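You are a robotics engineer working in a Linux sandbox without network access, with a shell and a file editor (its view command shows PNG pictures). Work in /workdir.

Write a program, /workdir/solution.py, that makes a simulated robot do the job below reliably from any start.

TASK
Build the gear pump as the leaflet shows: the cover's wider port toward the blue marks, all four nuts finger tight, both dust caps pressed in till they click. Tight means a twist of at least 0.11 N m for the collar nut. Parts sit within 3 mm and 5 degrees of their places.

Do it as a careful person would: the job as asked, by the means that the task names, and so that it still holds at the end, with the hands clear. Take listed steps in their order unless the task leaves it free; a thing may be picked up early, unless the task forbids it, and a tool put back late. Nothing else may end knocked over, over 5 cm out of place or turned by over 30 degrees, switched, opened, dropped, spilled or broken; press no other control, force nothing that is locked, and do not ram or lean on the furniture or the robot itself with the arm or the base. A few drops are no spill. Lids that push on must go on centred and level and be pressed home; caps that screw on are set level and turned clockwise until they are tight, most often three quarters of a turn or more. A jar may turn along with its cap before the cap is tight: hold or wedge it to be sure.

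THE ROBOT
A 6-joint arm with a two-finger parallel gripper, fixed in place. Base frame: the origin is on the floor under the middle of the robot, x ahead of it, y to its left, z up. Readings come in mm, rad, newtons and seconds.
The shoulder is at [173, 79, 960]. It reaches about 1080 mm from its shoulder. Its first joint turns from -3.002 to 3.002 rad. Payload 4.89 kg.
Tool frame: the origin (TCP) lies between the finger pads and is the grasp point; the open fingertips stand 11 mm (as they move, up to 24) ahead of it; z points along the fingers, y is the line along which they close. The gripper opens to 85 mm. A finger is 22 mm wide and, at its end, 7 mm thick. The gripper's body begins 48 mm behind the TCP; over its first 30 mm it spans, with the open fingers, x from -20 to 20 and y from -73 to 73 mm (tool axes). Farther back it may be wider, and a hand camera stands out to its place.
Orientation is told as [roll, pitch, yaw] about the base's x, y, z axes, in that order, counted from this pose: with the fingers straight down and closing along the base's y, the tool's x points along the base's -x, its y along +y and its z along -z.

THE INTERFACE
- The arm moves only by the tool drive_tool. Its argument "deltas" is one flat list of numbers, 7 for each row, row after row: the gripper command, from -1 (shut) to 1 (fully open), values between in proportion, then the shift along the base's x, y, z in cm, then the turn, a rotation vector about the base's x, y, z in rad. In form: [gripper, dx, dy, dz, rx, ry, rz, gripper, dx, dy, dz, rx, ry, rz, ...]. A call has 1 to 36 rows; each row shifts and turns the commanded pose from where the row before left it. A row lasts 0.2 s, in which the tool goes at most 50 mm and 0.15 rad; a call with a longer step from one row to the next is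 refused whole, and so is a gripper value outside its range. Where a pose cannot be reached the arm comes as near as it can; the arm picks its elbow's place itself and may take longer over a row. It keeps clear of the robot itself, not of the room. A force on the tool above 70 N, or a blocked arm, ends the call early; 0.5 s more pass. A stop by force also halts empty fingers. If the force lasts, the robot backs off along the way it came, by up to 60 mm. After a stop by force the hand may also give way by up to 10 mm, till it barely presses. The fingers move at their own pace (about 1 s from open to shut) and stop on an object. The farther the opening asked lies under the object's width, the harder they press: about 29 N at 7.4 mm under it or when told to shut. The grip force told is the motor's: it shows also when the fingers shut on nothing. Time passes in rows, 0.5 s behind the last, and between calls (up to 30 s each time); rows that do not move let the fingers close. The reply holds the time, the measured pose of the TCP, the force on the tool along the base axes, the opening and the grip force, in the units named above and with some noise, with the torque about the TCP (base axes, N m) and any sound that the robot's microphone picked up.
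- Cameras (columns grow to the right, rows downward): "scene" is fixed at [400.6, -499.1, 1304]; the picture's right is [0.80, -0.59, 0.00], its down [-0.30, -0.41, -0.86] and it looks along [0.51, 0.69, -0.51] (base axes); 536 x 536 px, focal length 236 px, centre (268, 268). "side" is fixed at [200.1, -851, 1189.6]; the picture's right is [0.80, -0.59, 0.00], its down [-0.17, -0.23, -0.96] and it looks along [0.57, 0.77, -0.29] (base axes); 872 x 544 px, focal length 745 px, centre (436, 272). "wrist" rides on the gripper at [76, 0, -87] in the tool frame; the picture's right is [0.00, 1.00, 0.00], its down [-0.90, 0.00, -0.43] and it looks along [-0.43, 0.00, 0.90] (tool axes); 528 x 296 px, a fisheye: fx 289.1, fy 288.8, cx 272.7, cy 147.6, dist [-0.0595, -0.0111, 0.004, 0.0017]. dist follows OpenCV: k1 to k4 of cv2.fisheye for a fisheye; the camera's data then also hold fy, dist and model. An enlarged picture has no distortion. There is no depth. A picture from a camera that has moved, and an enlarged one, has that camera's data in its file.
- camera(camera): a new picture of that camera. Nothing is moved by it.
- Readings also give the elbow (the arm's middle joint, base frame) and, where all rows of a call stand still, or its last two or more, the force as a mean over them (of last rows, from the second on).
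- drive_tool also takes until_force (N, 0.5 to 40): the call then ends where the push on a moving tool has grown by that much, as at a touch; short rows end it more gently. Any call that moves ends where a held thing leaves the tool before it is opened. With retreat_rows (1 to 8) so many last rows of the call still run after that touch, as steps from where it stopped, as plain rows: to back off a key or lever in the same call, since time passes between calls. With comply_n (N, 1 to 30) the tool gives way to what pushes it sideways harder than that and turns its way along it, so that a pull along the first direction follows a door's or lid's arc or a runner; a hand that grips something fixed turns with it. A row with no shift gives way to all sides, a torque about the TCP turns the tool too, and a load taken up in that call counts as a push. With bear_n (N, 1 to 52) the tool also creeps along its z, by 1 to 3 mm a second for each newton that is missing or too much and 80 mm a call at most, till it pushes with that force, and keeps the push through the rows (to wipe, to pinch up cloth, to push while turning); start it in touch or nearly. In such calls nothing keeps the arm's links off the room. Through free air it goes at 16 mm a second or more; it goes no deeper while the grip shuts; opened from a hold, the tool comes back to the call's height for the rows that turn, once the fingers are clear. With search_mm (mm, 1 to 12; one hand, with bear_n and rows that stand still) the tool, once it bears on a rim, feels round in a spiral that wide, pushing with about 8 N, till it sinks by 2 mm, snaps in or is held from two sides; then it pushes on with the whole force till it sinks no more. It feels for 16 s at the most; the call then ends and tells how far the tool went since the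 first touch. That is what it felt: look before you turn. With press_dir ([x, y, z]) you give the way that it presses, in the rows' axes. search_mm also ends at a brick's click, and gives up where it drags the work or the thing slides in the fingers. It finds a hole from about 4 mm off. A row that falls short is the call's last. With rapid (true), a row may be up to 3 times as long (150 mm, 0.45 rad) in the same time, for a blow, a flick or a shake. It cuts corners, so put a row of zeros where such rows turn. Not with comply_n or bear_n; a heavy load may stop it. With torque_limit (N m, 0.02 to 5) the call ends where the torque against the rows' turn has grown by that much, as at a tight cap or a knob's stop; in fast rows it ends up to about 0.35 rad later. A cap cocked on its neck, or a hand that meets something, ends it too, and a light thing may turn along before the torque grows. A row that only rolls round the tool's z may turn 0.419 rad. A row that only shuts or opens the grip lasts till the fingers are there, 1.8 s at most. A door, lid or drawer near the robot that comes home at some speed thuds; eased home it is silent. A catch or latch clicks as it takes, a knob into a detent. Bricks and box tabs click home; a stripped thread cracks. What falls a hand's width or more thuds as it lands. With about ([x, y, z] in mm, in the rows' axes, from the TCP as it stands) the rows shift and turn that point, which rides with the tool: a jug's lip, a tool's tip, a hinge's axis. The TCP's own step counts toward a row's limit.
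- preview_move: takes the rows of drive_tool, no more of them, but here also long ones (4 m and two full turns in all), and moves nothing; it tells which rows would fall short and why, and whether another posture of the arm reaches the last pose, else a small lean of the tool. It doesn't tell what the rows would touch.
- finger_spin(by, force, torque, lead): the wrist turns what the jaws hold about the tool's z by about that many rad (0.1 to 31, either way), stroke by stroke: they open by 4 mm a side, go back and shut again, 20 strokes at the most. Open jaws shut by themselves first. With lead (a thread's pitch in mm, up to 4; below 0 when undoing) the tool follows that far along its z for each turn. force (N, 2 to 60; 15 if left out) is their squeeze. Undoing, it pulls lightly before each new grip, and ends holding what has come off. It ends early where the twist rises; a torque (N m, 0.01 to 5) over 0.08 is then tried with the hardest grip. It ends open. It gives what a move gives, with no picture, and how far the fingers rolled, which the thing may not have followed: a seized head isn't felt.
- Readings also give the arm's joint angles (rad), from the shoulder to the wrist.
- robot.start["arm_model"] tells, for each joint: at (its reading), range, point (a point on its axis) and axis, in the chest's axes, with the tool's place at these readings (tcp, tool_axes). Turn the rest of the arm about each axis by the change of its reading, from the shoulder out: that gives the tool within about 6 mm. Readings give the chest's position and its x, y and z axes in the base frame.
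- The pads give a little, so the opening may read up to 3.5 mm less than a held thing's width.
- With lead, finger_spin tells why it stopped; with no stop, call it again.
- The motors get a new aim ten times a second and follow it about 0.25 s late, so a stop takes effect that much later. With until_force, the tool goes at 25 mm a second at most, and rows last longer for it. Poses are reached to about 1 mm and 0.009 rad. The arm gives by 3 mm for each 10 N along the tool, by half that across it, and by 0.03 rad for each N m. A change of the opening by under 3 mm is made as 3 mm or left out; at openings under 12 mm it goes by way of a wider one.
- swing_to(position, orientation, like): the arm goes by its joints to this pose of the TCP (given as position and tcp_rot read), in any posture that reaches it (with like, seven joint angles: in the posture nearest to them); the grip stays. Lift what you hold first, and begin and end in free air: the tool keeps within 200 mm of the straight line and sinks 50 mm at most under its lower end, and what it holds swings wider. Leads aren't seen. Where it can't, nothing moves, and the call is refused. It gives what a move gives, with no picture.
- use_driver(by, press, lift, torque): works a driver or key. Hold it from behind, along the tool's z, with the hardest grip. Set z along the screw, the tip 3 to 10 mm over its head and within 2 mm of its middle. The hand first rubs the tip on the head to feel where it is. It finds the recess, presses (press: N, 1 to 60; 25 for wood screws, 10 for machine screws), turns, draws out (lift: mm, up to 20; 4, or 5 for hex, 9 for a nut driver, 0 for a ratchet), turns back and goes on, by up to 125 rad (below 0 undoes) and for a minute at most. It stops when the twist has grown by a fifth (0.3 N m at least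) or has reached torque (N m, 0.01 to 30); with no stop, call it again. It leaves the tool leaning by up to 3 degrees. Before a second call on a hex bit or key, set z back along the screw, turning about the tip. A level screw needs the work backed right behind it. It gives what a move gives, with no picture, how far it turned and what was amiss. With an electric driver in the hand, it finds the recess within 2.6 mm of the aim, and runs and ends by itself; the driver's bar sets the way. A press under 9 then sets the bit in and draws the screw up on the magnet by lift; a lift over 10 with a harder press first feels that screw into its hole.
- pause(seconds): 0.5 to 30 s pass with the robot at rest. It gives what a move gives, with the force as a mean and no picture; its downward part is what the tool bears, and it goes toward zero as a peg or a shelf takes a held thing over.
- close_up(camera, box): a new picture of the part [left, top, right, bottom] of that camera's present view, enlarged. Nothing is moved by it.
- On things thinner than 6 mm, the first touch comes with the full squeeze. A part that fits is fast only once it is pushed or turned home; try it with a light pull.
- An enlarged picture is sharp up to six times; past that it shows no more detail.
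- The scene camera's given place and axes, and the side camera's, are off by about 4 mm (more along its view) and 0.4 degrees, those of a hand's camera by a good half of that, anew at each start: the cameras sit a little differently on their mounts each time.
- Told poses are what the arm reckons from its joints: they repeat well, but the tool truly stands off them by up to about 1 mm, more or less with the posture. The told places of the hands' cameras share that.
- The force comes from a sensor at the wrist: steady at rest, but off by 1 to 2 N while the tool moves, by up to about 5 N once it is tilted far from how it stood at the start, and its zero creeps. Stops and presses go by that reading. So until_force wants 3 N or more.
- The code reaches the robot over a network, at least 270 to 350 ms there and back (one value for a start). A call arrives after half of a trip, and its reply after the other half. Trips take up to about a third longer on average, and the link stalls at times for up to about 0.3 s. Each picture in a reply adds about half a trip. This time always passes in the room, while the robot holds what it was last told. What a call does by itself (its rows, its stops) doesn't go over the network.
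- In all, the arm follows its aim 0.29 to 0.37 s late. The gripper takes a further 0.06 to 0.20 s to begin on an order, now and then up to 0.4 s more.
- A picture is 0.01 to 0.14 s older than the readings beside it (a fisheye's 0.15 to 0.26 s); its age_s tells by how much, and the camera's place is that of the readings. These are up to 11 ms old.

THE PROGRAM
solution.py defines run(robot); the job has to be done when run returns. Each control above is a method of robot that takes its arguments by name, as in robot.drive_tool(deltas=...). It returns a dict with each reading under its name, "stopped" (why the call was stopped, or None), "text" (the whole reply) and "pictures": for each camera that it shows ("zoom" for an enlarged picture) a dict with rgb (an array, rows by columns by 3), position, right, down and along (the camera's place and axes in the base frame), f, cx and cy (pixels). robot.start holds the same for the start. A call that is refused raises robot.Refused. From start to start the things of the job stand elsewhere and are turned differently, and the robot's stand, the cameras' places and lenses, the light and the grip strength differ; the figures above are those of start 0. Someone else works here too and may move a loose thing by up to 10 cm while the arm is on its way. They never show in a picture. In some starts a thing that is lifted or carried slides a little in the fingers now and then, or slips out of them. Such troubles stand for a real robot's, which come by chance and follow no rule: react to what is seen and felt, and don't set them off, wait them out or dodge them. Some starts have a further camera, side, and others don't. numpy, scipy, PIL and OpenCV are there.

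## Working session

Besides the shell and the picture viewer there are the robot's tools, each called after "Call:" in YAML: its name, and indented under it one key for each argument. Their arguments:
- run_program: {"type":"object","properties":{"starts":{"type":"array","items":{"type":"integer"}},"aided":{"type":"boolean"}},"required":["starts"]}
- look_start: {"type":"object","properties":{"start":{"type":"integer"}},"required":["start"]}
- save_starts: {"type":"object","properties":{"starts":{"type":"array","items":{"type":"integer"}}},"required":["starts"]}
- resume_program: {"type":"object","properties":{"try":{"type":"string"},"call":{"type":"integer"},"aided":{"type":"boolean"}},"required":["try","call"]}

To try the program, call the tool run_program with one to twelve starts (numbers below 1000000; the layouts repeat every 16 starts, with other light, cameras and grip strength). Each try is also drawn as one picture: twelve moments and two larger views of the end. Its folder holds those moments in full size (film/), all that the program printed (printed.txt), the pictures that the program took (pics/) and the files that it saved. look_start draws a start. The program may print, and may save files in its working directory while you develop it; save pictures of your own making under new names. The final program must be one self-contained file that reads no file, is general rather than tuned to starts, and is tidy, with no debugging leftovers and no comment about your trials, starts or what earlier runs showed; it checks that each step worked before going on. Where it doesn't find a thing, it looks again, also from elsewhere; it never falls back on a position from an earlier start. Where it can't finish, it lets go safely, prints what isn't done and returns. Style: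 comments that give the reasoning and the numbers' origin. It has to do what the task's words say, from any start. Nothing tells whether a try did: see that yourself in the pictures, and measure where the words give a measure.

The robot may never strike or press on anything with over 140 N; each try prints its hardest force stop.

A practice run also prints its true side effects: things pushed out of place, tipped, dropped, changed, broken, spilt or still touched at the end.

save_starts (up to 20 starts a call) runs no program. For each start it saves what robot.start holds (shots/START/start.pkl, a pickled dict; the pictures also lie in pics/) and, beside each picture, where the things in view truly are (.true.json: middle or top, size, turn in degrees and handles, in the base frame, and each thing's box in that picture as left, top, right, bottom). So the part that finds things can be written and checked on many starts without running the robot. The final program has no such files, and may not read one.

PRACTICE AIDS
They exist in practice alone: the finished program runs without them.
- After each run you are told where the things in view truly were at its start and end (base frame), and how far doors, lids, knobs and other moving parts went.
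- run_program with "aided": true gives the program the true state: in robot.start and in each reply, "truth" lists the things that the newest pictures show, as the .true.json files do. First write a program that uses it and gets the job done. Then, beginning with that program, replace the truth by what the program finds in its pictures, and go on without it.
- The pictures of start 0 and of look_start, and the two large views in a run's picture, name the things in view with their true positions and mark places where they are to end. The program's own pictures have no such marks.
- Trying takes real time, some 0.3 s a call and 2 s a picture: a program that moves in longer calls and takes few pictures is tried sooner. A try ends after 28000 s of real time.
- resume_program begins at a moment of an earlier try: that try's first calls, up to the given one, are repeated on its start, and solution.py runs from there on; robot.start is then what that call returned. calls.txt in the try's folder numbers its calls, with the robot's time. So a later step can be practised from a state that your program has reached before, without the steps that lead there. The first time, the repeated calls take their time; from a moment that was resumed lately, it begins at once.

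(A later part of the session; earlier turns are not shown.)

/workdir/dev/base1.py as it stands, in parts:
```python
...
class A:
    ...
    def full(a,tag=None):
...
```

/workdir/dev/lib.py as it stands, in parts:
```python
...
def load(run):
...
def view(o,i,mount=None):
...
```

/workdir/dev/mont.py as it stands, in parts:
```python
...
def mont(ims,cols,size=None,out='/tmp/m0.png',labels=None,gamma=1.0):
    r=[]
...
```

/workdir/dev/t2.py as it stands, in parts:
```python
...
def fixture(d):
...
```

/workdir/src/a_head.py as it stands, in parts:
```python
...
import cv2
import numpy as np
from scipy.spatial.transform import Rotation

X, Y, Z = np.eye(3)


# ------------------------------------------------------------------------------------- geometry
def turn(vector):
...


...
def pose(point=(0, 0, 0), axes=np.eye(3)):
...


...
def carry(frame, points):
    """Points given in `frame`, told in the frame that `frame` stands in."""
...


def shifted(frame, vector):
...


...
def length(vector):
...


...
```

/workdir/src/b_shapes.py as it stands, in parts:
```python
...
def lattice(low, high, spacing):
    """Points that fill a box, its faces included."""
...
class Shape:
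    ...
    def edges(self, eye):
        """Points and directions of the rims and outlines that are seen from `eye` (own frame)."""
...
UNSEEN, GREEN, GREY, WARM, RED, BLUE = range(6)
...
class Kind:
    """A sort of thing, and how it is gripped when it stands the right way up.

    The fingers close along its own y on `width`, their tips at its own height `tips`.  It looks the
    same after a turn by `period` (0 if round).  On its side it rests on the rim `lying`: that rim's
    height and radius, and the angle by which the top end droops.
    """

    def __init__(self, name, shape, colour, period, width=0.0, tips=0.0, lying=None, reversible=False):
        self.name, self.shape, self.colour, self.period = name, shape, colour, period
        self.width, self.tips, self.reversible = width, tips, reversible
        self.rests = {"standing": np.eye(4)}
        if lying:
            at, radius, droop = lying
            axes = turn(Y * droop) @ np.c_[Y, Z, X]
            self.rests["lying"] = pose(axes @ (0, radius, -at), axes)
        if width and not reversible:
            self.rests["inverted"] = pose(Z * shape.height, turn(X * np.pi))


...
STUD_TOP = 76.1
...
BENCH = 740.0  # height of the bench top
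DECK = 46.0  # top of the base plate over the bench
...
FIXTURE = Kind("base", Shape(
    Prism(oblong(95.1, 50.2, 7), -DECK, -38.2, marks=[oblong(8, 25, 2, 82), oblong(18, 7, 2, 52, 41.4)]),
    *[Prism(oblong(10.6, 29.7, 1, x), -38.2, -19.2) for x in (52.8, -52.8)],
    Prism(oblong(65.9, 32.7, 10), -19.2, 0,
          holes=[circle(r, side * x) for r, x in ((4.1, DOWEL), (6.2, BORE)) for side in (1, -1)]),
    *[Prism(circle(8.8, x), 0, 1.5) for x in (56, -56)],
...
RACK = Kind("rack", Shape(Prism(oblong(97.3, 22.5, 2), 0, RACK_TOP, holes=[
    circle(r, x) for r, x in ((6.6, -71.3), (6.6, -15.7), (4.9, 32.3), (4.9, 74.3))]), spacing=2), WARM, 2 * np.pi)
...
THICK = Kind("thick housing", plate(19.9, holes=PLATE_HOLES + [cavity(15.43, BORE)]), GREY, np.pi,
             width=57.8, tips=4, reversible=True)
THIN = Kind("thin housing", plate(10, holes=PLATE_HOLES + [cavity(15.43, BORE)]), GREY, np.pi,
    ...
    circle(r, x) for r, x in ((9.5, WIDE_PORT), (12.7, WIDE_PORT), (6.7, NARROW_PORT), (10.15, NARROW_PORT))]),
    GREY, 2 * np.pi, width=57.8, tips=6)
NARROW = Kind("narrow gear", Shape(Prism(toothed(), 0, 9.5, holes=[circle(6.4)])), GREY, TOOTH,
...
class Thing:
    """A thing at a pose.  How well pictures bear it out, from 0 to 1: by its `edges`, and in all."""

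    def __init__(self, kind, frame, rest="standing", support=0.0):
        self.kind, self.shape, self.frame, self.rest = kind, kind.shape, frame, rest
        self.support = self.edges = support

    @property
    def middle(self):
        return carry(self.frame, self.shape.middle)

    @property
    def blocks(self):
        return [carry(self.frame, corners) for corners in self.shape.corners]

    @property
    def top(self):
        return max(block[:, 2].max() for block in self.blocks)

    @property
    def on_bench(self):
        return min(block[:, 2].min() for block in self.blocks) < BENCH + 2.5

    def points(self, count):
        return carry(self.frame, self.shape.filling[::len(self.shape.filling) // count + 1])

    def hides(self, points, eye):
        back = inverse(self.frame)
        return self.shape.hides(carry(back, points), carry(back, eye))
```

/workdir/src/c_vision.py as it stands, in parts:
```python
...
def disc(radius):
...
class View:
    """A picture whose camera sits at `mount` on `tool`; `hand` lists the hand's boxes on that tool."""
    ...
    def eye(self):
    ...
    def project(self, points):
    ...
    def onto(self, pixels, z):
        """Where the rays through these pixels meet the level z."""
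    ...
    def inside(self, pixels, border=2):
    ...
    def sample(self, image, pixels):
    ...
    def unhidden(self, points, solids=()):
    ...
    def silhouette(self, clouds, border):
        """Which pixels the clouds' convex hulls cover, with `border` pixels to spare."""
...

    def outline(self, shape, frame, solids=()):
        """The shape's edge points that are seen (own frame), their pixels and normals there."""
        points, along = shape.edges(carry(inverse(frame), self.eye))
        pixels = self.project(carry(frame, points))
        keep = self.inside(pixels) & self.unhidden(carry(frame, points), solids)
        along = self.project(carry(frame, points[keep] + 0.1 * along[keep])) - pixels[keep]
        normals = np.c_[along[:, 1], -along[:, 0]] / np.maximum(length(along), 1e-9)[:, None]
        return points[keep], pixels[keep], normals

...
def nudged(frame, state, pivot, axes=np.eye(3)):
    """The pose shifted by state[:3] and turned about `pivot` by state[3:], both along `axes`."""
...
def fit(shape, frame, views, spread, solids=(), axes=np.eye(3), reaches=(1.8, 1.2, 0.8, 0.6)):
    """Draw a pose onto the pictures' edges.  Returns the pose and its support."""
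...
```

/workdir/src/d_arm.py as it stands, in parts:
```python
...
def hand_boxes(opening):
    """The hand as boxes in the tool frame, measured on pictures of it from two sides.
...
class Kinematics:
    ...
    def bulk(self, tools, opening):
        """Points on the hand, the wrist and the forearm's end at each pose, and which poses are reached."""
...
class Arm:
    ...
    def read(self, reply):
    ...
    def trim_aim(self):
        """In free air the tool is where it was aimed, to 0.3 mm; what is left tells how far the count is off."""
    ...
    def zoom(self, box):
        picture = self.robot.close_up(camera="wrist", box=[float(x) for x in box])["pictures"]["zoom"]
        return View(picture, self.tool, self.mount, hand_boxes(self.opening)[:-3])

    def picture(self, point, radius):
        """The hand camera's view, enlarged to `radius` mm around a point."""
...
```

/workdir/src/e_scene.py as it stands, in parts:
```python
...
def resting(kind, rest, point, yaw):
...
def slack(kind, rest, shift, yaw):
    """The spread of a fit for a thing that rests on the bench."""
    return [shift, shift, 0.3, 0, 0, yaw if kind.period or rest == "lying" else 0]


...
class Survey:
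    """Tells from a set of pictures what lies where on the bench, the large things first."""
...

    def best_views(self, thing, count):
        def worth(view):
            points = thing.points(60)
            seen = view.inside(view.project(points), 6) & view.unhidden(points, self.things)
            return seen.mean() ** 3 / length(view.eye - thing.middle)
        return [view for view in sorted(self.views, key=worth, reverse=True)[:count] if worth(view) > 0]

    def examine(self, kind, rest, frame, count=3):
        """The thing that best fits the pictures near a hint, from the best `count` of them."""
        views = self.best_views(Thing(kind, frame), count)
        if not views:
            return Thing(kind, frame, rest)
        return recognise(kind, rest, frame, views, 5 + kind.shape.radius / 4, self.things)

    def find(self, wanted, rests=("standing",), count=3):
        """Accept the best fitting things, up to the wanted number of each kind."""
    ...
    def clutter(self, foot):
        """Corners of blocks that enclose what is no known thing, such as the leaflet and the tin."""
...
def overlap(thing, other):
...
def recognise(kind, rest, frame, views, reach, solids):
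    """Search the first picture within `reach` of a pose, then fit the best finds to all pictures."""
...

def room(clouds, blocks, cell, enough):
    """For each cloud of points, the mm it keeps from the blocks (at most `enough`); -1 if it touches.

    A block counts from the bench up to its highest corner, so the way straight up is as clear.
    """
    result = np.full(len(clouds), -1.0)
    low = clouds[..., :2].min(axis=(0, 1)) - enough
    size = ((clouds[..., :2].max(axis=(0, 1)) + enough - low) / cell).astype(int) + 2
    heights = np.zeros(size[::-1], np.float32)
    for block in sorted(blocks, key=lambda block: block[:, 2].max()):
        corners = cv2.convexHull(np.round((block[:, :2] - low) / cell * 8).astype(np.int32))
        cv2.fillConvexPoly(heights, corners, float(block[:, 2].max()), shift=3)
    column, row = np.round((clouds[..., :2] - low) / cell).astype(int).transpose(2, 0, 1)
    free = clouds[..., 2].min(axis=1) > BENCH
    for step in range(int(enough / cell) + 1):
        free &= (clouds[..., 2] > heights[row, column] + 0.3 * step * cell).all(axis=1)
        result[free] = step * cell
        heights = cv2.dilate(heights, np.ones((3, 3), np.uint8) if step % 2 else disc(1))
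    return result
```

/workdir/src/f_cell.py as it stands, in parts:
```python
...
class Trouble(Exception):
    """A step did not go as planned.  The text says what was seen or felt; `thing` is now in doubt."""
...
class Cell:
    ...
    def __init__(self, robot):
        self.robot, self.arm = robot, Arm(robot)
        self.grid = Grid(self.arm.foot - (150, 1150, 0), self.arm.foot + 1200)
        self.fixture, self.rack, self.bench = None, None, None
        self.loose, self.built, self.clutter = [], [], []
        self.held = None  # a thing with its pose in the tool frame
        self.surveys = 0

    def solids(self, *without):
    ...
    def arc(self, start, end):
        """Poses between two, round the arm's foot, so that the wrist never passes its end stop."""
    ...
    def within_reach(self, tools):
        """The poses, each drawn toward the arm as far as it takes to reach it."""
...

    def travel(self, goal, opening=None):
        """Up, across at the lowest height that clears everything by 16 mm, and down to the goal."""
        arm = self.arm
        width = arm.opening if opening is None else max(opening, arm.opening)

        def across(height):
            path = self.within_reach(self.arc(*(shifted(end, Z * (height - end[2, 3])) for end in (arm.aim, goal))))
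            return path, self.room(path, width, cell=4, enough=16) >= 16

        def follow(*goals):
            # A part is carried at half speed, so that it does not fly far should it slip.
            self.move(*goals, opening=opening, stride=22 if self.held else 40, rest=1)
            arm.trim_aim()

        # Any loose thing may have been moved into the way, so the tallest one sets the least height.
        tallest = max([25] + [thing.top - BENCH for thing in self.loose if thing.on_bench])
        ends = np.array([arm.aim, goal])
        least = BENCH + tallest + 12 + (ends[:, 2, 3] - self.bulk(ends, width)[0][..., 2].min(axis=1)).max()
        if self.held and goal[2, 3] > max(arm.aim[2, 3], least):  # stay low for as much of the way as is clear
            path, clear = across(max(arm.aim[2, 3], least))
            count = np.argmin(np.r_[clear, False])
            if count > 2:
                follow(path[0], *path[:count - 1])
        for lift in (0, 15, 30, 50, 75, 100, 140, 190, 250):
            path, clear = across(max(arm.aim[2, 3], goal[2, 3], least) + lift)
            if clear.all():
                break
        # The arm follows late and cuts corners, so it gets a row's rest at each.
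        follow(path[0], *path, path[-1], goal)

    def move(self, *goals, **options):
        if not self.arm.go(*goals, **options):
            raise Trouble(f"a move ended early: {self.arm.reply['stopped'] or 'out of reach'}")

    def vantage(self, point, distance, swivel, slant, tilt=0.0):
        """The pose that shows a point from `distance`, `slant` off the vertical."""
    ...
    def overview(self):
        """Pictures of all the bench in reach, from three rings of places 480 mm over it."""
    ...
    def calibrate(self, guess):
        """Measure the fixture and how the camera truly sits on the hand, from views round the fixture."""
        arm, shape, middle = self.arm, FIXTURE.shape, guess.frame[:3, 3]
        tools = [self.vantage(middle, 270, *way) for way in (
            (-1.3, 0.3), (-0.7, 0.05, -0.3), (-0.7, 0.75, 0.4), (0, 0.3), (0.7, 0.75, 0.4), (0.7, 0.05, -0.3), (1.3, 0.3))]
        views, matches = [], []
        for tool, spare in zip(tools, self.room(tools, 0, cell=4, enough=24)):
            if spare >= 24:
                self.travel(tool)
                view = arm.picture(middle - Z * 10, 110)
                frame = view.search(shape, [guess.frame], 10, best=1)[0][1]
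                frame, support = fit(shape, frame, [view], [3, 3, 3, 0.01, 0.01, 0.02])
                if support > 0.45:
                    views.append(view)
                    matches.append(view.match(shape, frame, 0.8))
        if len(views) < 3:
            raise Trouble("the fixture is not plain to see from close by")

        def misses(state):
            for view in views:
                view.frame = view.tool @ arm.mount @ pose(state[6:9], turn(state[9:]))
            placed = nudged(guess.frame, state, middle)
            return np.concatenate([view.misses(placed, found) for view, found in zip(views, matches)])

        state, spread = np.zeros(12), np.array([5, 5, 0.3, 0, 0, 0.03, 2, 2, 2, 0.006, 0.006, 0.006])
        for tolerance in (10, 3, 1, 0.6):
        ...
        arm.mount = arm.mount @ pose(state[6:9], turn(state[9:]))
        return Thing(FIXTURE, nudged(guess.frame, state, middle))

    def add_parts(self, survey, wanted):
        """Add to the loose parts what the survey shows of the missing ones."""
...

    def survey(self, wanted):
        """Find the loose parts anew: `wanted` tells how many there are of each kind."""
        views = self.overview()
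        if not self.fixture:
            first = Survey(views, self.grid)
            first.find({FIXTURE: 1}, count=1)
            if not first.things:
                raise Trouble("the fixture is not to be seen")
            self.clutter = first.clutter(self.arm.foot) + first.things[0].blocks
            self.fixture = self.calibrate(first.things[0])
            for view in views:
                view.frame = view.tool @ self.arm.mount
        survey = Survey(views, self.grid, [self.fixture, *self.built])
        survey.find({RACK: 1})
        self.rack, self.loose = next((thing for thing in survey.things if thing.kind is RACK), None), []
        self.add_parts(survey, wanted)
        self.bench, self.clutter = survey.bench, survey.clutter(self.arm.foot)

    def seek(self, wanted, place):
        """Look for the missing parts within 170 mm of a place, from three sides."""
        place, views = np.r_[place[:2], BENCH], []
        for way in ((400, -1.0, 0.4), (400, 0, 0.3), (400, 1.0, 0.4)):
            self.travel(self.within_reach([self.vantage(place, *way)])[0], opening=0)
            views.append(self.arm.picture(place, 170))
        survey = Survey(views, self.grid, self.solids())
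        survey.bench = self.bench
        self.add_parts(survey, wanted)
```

```bash
cd /workdir && cat > dev/t21.py <<'E'
from lib import *
o=load('019_start38'); P=np.array([894,-57,750.])
ims=[];lab=[]
for i in range(18):
    a=view(o,i); 
    if not a.inside(a.project(P),30): continue
    b=view(o,76+i)
    px=np.dstack(np.meshgrid(np.arange(b.size[0]),np.arange(b.size[1]))).astype(float)
    w=a.sample(a.rgb,a.project(b.onto(px,750)))
    f=lambda im: np.log(cv2.GaussianBlur(im.astype(np.float32),(0,0),1.2)+10)
    d=f(b.rgb)-f(w); d-=np.median(d.reshape(-1,3),0)
    m=np.clip(np.abs(d).max(-1)*500,0,255).astype(np.uint8)
    ims+=[b.rgb,np.dstack([m]*3)]; lab+=[i,i]
mont(ims[:8],4,size=(400,400),labels=lab)
E
python3 dev/t21.py
```

```text
(no output)
```

View /tmp/m0.png

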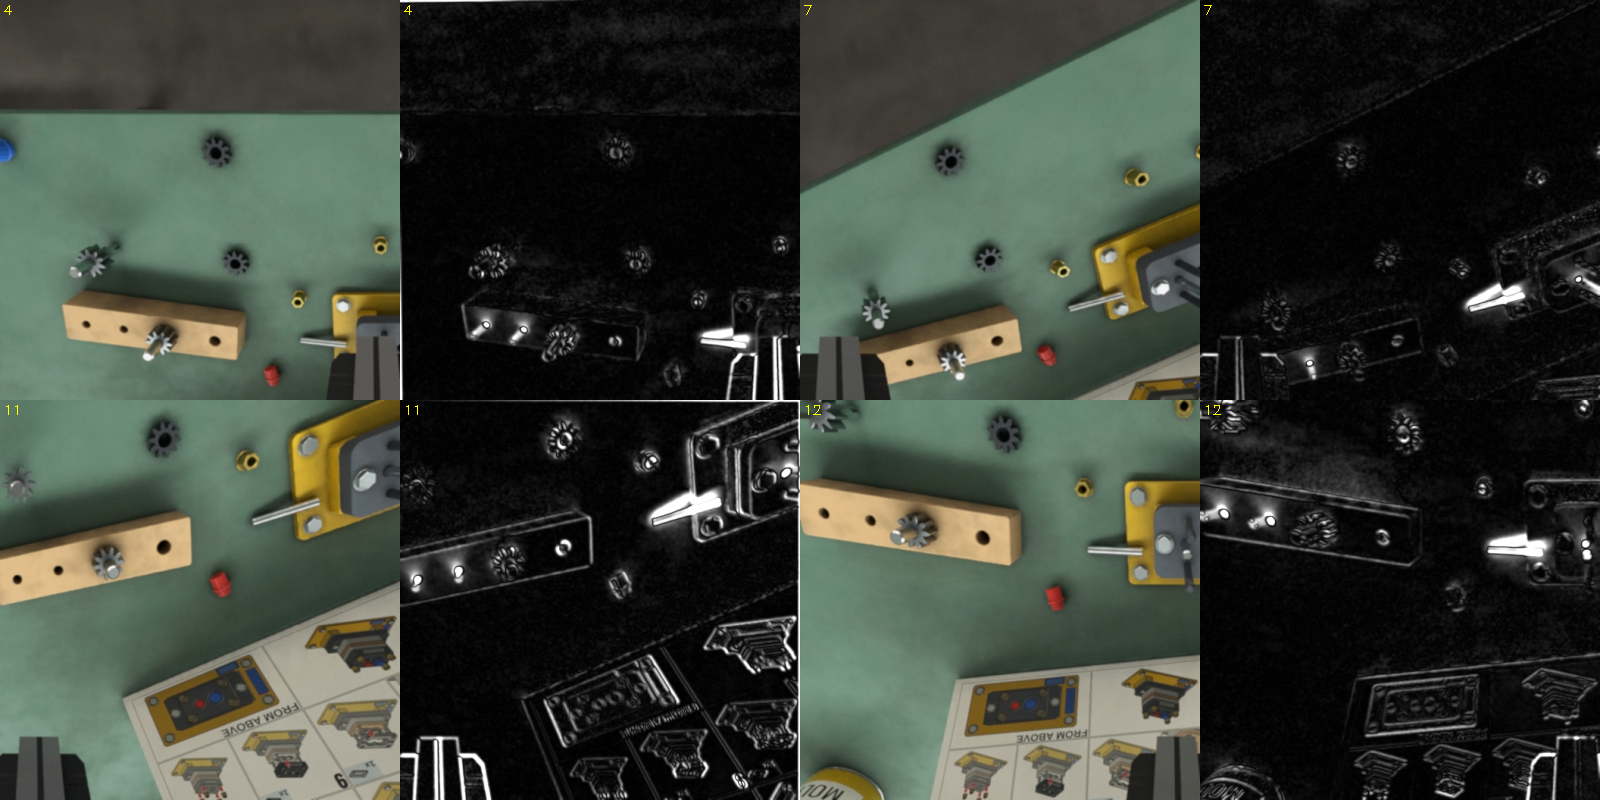

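```bash
cd /workdir && cp -r src dev/src_v1 && python3 - <<'E'
import re
def sub(p,a,b,n=1):
    s=open(p).read(); assert s.count(a)>=1,(p,a); open(p,'w').write(s.replace(a,b) if n==0 else s.replace(a,b,n))
def between(p,a,b,new):
    s=open(p).read(); i=s.index(a); j=s.index(b,i) if b else len(s); open(p,'w').write(s[:i]+new+s[j:])

# ---- head
sub('src/a_head.py','import numpy as np\n','import numpy as np\nfrom scipy.ndimage import maximum_filter1d\n')
sub('src/a_head.py','X, Y, Z = np.eye(3)\n','X, Y, Z = np.eye(3)\nRANDOM = np.random.default_rng(0)\n')

# ---- shapes
sub('src/b_shapes.py','''    same after a turn by `period` (0 if round).  On its side it rests on the rim `lying`: that rim's
    height and radius, and the angle by which the top end droops.
''','''    same after a turn by `period` (0 if round).  On its side it rests on the rim `lying`: that rim's
    height and radius, and the angle by which the top end droops.  A plate's side is its short end.
''')
sub('src/b_shapes.py','''            axes = turn(Y * droop) @ np.c_[Y, Z, X]
            self.rests["lying"] = pose(axes @ (0, radius, -at), axes)
''','''            axes = turn(Y * droop) @ (np.c_[Y, Z, X] if period < np.pi else np.c_[Z, -Y, X])
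            self.rests["lying"] = pose(turn(Y * droop) @ (-at, 0, radius), axes)
''')
sub('src/b_shapes.py','''width=57.8, tips=4, reversible=True)''','''width=57.8, tips=4, lying=(10, 43.8, 0), reversible=True)''')
sub('src/b_shapes.py','''GREY, 2 * np.pi, width=57.8, tips=6)''','''GREY, 2 * np.pi, width=57.8, tips=6, lying=(12, 43.8, 0))''')
sub('src/b_shapes.py','''    """A thing at a pose.  How well pictures bear it out, from 0 to 1: by its `edges`, and in all."""
''','''    """A thing at a pose, in one of its kind's rests or else "askew".

    How well pictures bear it out, from 0 to 1, is told by its `edges`, and in all by its `support`.
    """
''')
sub('src/b_shapes.py','''    @property
    def on_bench(self):
        return min(block[:, 2].min() for block in self.blocks) < BENCH + 2.5
''','''    @property
    def bottom(self):
        return min(block[:, 2].min() for block in self.blocks)

    @property
    def on_bench(self):
        return self.bottom < BENCH + 2.5
''')

# ---- vision
sub('src/c_vision.py','''    def outline(self, shape, frame, solids=()):''','''    def changes(self, old):
        """For each pixel, from 0 to 1, how plainly it differs from an older picture from the same place."""
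        pixels = np.dstack(np.meshgrid(*map(np.arange, self.size)))
        warped = old.sample(old.rgb, old.project(self.onto(pixels, BENCH + DECK)))
        now, then = (np.log(cv2.GaussianBlur(rgb.astype(np.float32), (0, 0), 1.2) + 10) for rgb in (self.rgb, warped))
        now -= np.median(now - then, axis=(0, 1))  # the camera may have set its exposure anew
        # Edges may lie two pixels apart, and grain makes up to 4 % of the brightness.
        off = np.maximum(now - cv2.dilate(then, disc(2)), cv2.erode(then, disc(2)) - now).max(axis=-1)
        return np.clip((off - 0.04) / 0.1, 0, 1) * warped.any(axis=-1)

    def outline(self, shape, frame, solids=()):''')

# ---- arm
sub('src/d_arm.py','''        return View(picture, self.tool, self.mount, hand_boxes(self.opening)[:-3])
''','''        return View({**picture, "box": box}, self.tool, self.mount, hand_boxes(self.opening)[:-3])
''')

# ---- scene
sub('src/e_scene.py','''    """The spread of a fit for a thing that rests on the bench."""
    return [shift, shift, 0.3, 0, 0, yaw if kind.period or rest == "lying" else 0]
''','''    """The spread of a fit for a thing that keeps its height and tilt."""
    return [shift, shift, 0.3, 0, 0, yaw if kind.period or rest in ("lying", "askew") else 0]


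def best_views(thing, views, solids, count=3):
    """The nearest pictures that show most of the thing."""
    points = thing.points(60)
    worth = [(view.inside(view.project(points), 6) & view.unhidden(points, solids)).mean() ** 3
             / length(view.eye - thing.middle) for view in views]
    return [views[k] for k in np.argsort(worth)[::-1][:count] if worth[k] > 0]
''')
between('src/e_scene.py','    def best_views(self, thing, count):','    def examine(','')
sub('src/e_scene.py','views = self.best_views(Thing(kind, frame), count)','views = best_views(Thing(kind, frame), self.views, self.things, count)')
sub('src/e_scene.py','''def room(clouds, blocks, cell, enough):''','''def news(kind, view, old, then, now):
    """For each pixel, how much it speaks for a part of that kind having come there since the old picture.

    `then` and `now` list the things known at the two times.
    """
    def cover(things):
        return view.silhouette([block for thing in things for block in thing.blocks], 2)

    fresh = np.maximum(view.changes(old), cover(t for t in then if t not in now) & ~cover(now))
    # Shadows change the bench too, but leave it green.
    fresh *= np.select([view.colours == kind.colour, view.colours == GREEN], [1.0, 0.2], 0.6)
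    # A pixel as it was counts less against than a new one for: a known thing may hide the part.
    evidence = (1.4 * fresh - 0.4) * ~(cover(t for t in now if t not in then) | (view.colours == UNSEEN))
    return cv2.GaussianBlur(evidence.astype(np.float32), (0, 0), 2)


def fill_news(shape, views, evidence, places):
    """Poses, the best first, in which the shape fills what is new in the pictures.

    Random poses at the likeliest places climb in ever smaller steps, while the worst drop out.
    """
    def worth(points):
        return sum(view.sample(image, view.project(points)) for view, image in zip(views, evidence))

    body = shape.filling[RANDOM.choice(len(shape.filling), 60)] - shape.middle
    likely = worth(places[:len(places) // 1000 * 1000].reshape(-1, 1000, 3)).ravel()
    middles = places[RANDOM.choice(np.argsort(likely)[-300:], 2000)]
    axes = Rotation.from_quat(RANDOM.normal(size=(2000, 4))).as_matrix()
    for size in np.geomspace(0.5, 0.03, 24):
        steps = RANDOM.normal(0, size, (5, len(axes), 6)) * (np.arange(5) > 0)[:, None, None]
        middles = (middles + steps[..., :3] * shape.radius / 2).reshape(-1, 3)
        axes = (turn(steps[..., 3:].reshape(-1, 3)).reshape(5, -1, 3, 3) @ axes).reshape(-1, 3, 3)
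        points = body @ axes.transpose(0, 2, 1) + middles[:, None]
        scores = (worth(points) - (points[..., 2] < BENCH) * len(views)).mean(axis=1).reshape(5, -1)
        keep = np.argsort(-scores.max(axis=0))[:int(0.85 * scores.shape[1])]
        keep += scores.argmax(axis=0)[keep] * scores.shape[1]
        middles, axes = middles[keep], axes[keep]
    return [pose(middle - turned @ shape.middle, turned) for middle, turned in zip(middles, axes)]


def identify(kind, frames, views, solids):
    """The part that best fits the pictures' edges, from rough poses at any tilt and height."""
    shape, middle = kind.shape, carry(frames[0], kind.shape.middle)

    def fitted(frame, state):
        frame = nudged(frame, state, carry(frame, shape.middle), frame[:3, :3])
        frame, support = fit(shape, frame, views, [3, 3, 3, 0.2, 0.2, 0.2], solids, reaches=(3, 2, 1.2, 0.7))
        thing = Thing(kind, frame, "askew", support)
        # Inside a known thing it would only borrow that thing's edges.
        return Thing(kind, frame) if any(overlap(thing, other) for other in solids) else thing

    # A silhouette hardly tells one end from the other, nor a gear's teeth from its gaps.
    flips = [np.zeros(6), np.r_[0, 0, 0, np.pi * X], np.r_[0, 0, 0, Z * kind.period / 2], np.r_[0, 0, 0, np.pi * Y]]
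    found = [fitted(frame, flips[k % 4]) for k, frame in enumerate(frames)]
    for count in (5, 3, 2):
        found = sorted(found, key=lambda thing: -thing.support)[:count]
        found += [fitted(thing.frame, flip + RANDOM.normal(0, 1, 6) * np.repeat([1.5, 2 / shape.radius], 3) * loose)
                  for thing in found for flip, loose in [(f, 0) for f in flips[1:]] + [(flips[0], 1)] * 4]
    for rest in kind.rests:
        for yaw in np.arange(0, np.pi, 0.45) if rest == "lying" or kind.period >= np.pi else (0,):
            found.append(recognise(kind, rest, resting(kind, rest, middle, yaw), views, 12, solids))
    # A plain rest on the bench is the likelier, and has less freedom to fit.
    return max(found, key=lambda thing: thing.edges + 0.06 * (thing.rest != "askew") * (thing.support > 0.45))


def room(clouds, blocks, cell, enough):''')

# ---- cell
sub('src/f_cell.py','''        self.surveys = 0
''','''        self.memory = []  # pictures, each with the things that were known to be there
        self.surveys = 0
''')
between('src/f_cell.py','    def travel(self','    def move(self','''    def travel(self, goal, opening=None):
        """Up, across at a height that clears everything by 16 mm, and down to the goal."""
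        arm = self.arm
        width = arm.opening if opening is None else max(opening, arm.opening)
        ends = np.array([arm.aim, goal])
        way = self.arc(arm.aim, shifted(goal, Z * (arm.aim[2, 3] - goal[2, 3])))

        def across(heights):
            return self.within_reach([shifted(tool, Z * (z - tool[2, 3])) for tool, z in zip(way, heights)])

        # Any loose thing may have been moved into the way, so the tallest one sets the least height.
        tallest = max([25] + [thing.top - BENCH for thing in self.loose if thing.on_bench])
        hang = (ends[:, 2, 3] - self.bulk(ends, width)[0][..., 2].min(axis=1)).max()
        heights = np.full(len(way), BENCH + tallest + 12 + hang)
        heights[[0, -1]] = np.maximum(heights[0], ends[:, 2, 3])
        for lift in (15, 15, 15, 20, 20, 25, 30, 40, 50, 0):
            # A part is carried low and at half speed, so that it does not fly far should it slip.
            path = across(maximum_filter1d(heights, 3 if self.held else 2 * len(way) + 1))
            blocked = self.room(path, width, cell=4, enough=16) < 16
            if not blocked.any():
                break
            heights[blocked] = path[blocked, 2, 3] + lift
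        # The arm follows late and cuts corners, so it gets a row's rest at each.
        self.move(path[0], *path, path[-1], goal, opening=opening, stride=22 if self.held else 40, rest=1)
        arm.trim_aim()

''')
sub('src/f_cell.py','''        """Measure the fixture and how the camera truly sits on the hand, from views round the fixture."""''','''        """Measure the fixture and how the camera truly sits on the hand.  Returns the pictures."""''')
sub('src/f_cell.py','''        return Thing(FIXTURE, nudged(guess.frame, state, middle))
''','''        self.fixture = Thing(FIXTURE, nudged(guess.frame, state, middle))
        return views
''')
between('src/f_cell.py','    def survey(self',None,'''    def survey(self, wanted):
        """Find the loose parts anew: `wanted` tells how many there are of each kind."""
        views, near = self.overview(), []
        if not self.fixture:
            first = Survey(views, self.grid)
            first.find({FIXTURE: 1}, count=1)
            if not first.things:
                raise Trouble("the fixture is not to be seen")
            self.clutter = first.clutter(self.arm.foot) + first.things[0].blocks
            near = self.calibrate(first.things[0])
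            for view in views + near:
                view.frame = view.tool @ self.arm.mount
        survey = Survey(views, self.grid, [self.fixture, *self.built])
        survey.find({RACK: 1})
        self.rack, self.loose = next((thing for thing in survey.things if thing.kind is RACK), None), []
        self.add_parts(survey, wanted)
        self.bench, self.clutter = survey.bench, survey.clutter(self.arm.foot)
        self.memory = self.memory or [(view, self.solids()) for view in views + near]

    def remember_pump(self):
        """Keep pictures of the pump as it now stands, to tell later what has fallen onto it."""
        top = self.fixture.frame[:3, 3] + Z * 45
        self.memory = [(view, things) for view, things in self.memory if not set(things) & set(self.built)]
        tools = [self.vantage(top, 240, *way) for way in ((-1.1, 0.4), (0, 0.3), (1.1, 0.4))]
        for tool in self.within_reach(tools):
            self.travel(tool, opening=0)
            self.memory.append((self.arm.picture(top, 80), self.solids()))

    def seek(self, kind, place, reach):
        """Find a part within `reach` of a place, however it lies, by what has changed in the pictures."""
        place, views, evidence = np.r_[place[:2], BENCH], [], []
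        around = lattice(place - (reach / 2, reach / 2, 0), place + (reach / 2, reach / 2, 0), 40)
        for old, things in self.memory:
            if old.inside(old.project(around)).sum() > 3:
                if not (views and np.allclose(old.tool, last)):
                    self.travel(old.tool, opening=0)
                last = old.tool
                views.append(self.arm.zoom(old.picture["box"]))
                evidence.append(news(kind, views[-1], old, things, self.solids()))
        places = place + RANDOM.uniform((-reach, -reach, 0), (reach, reach, DECK + STUD_TOP + 15), (400000, 3))
        frames = fill_news(kind.shape, views, evidence, places) if views else []
        views = frames and best_views(Thing(kind, frames[0]), views, self.solids())
        thing = views and identify(kind, frames, views, self.solids())
        if thing and thing.edges > 0.45:
            self.loose.append(thing)
            return True
        return False
''')
E
sed -n 1,20p src/f_cell.py >/dev/null; grep -n "RANDOM" src/*.py | wc -l
```

```text
7
```

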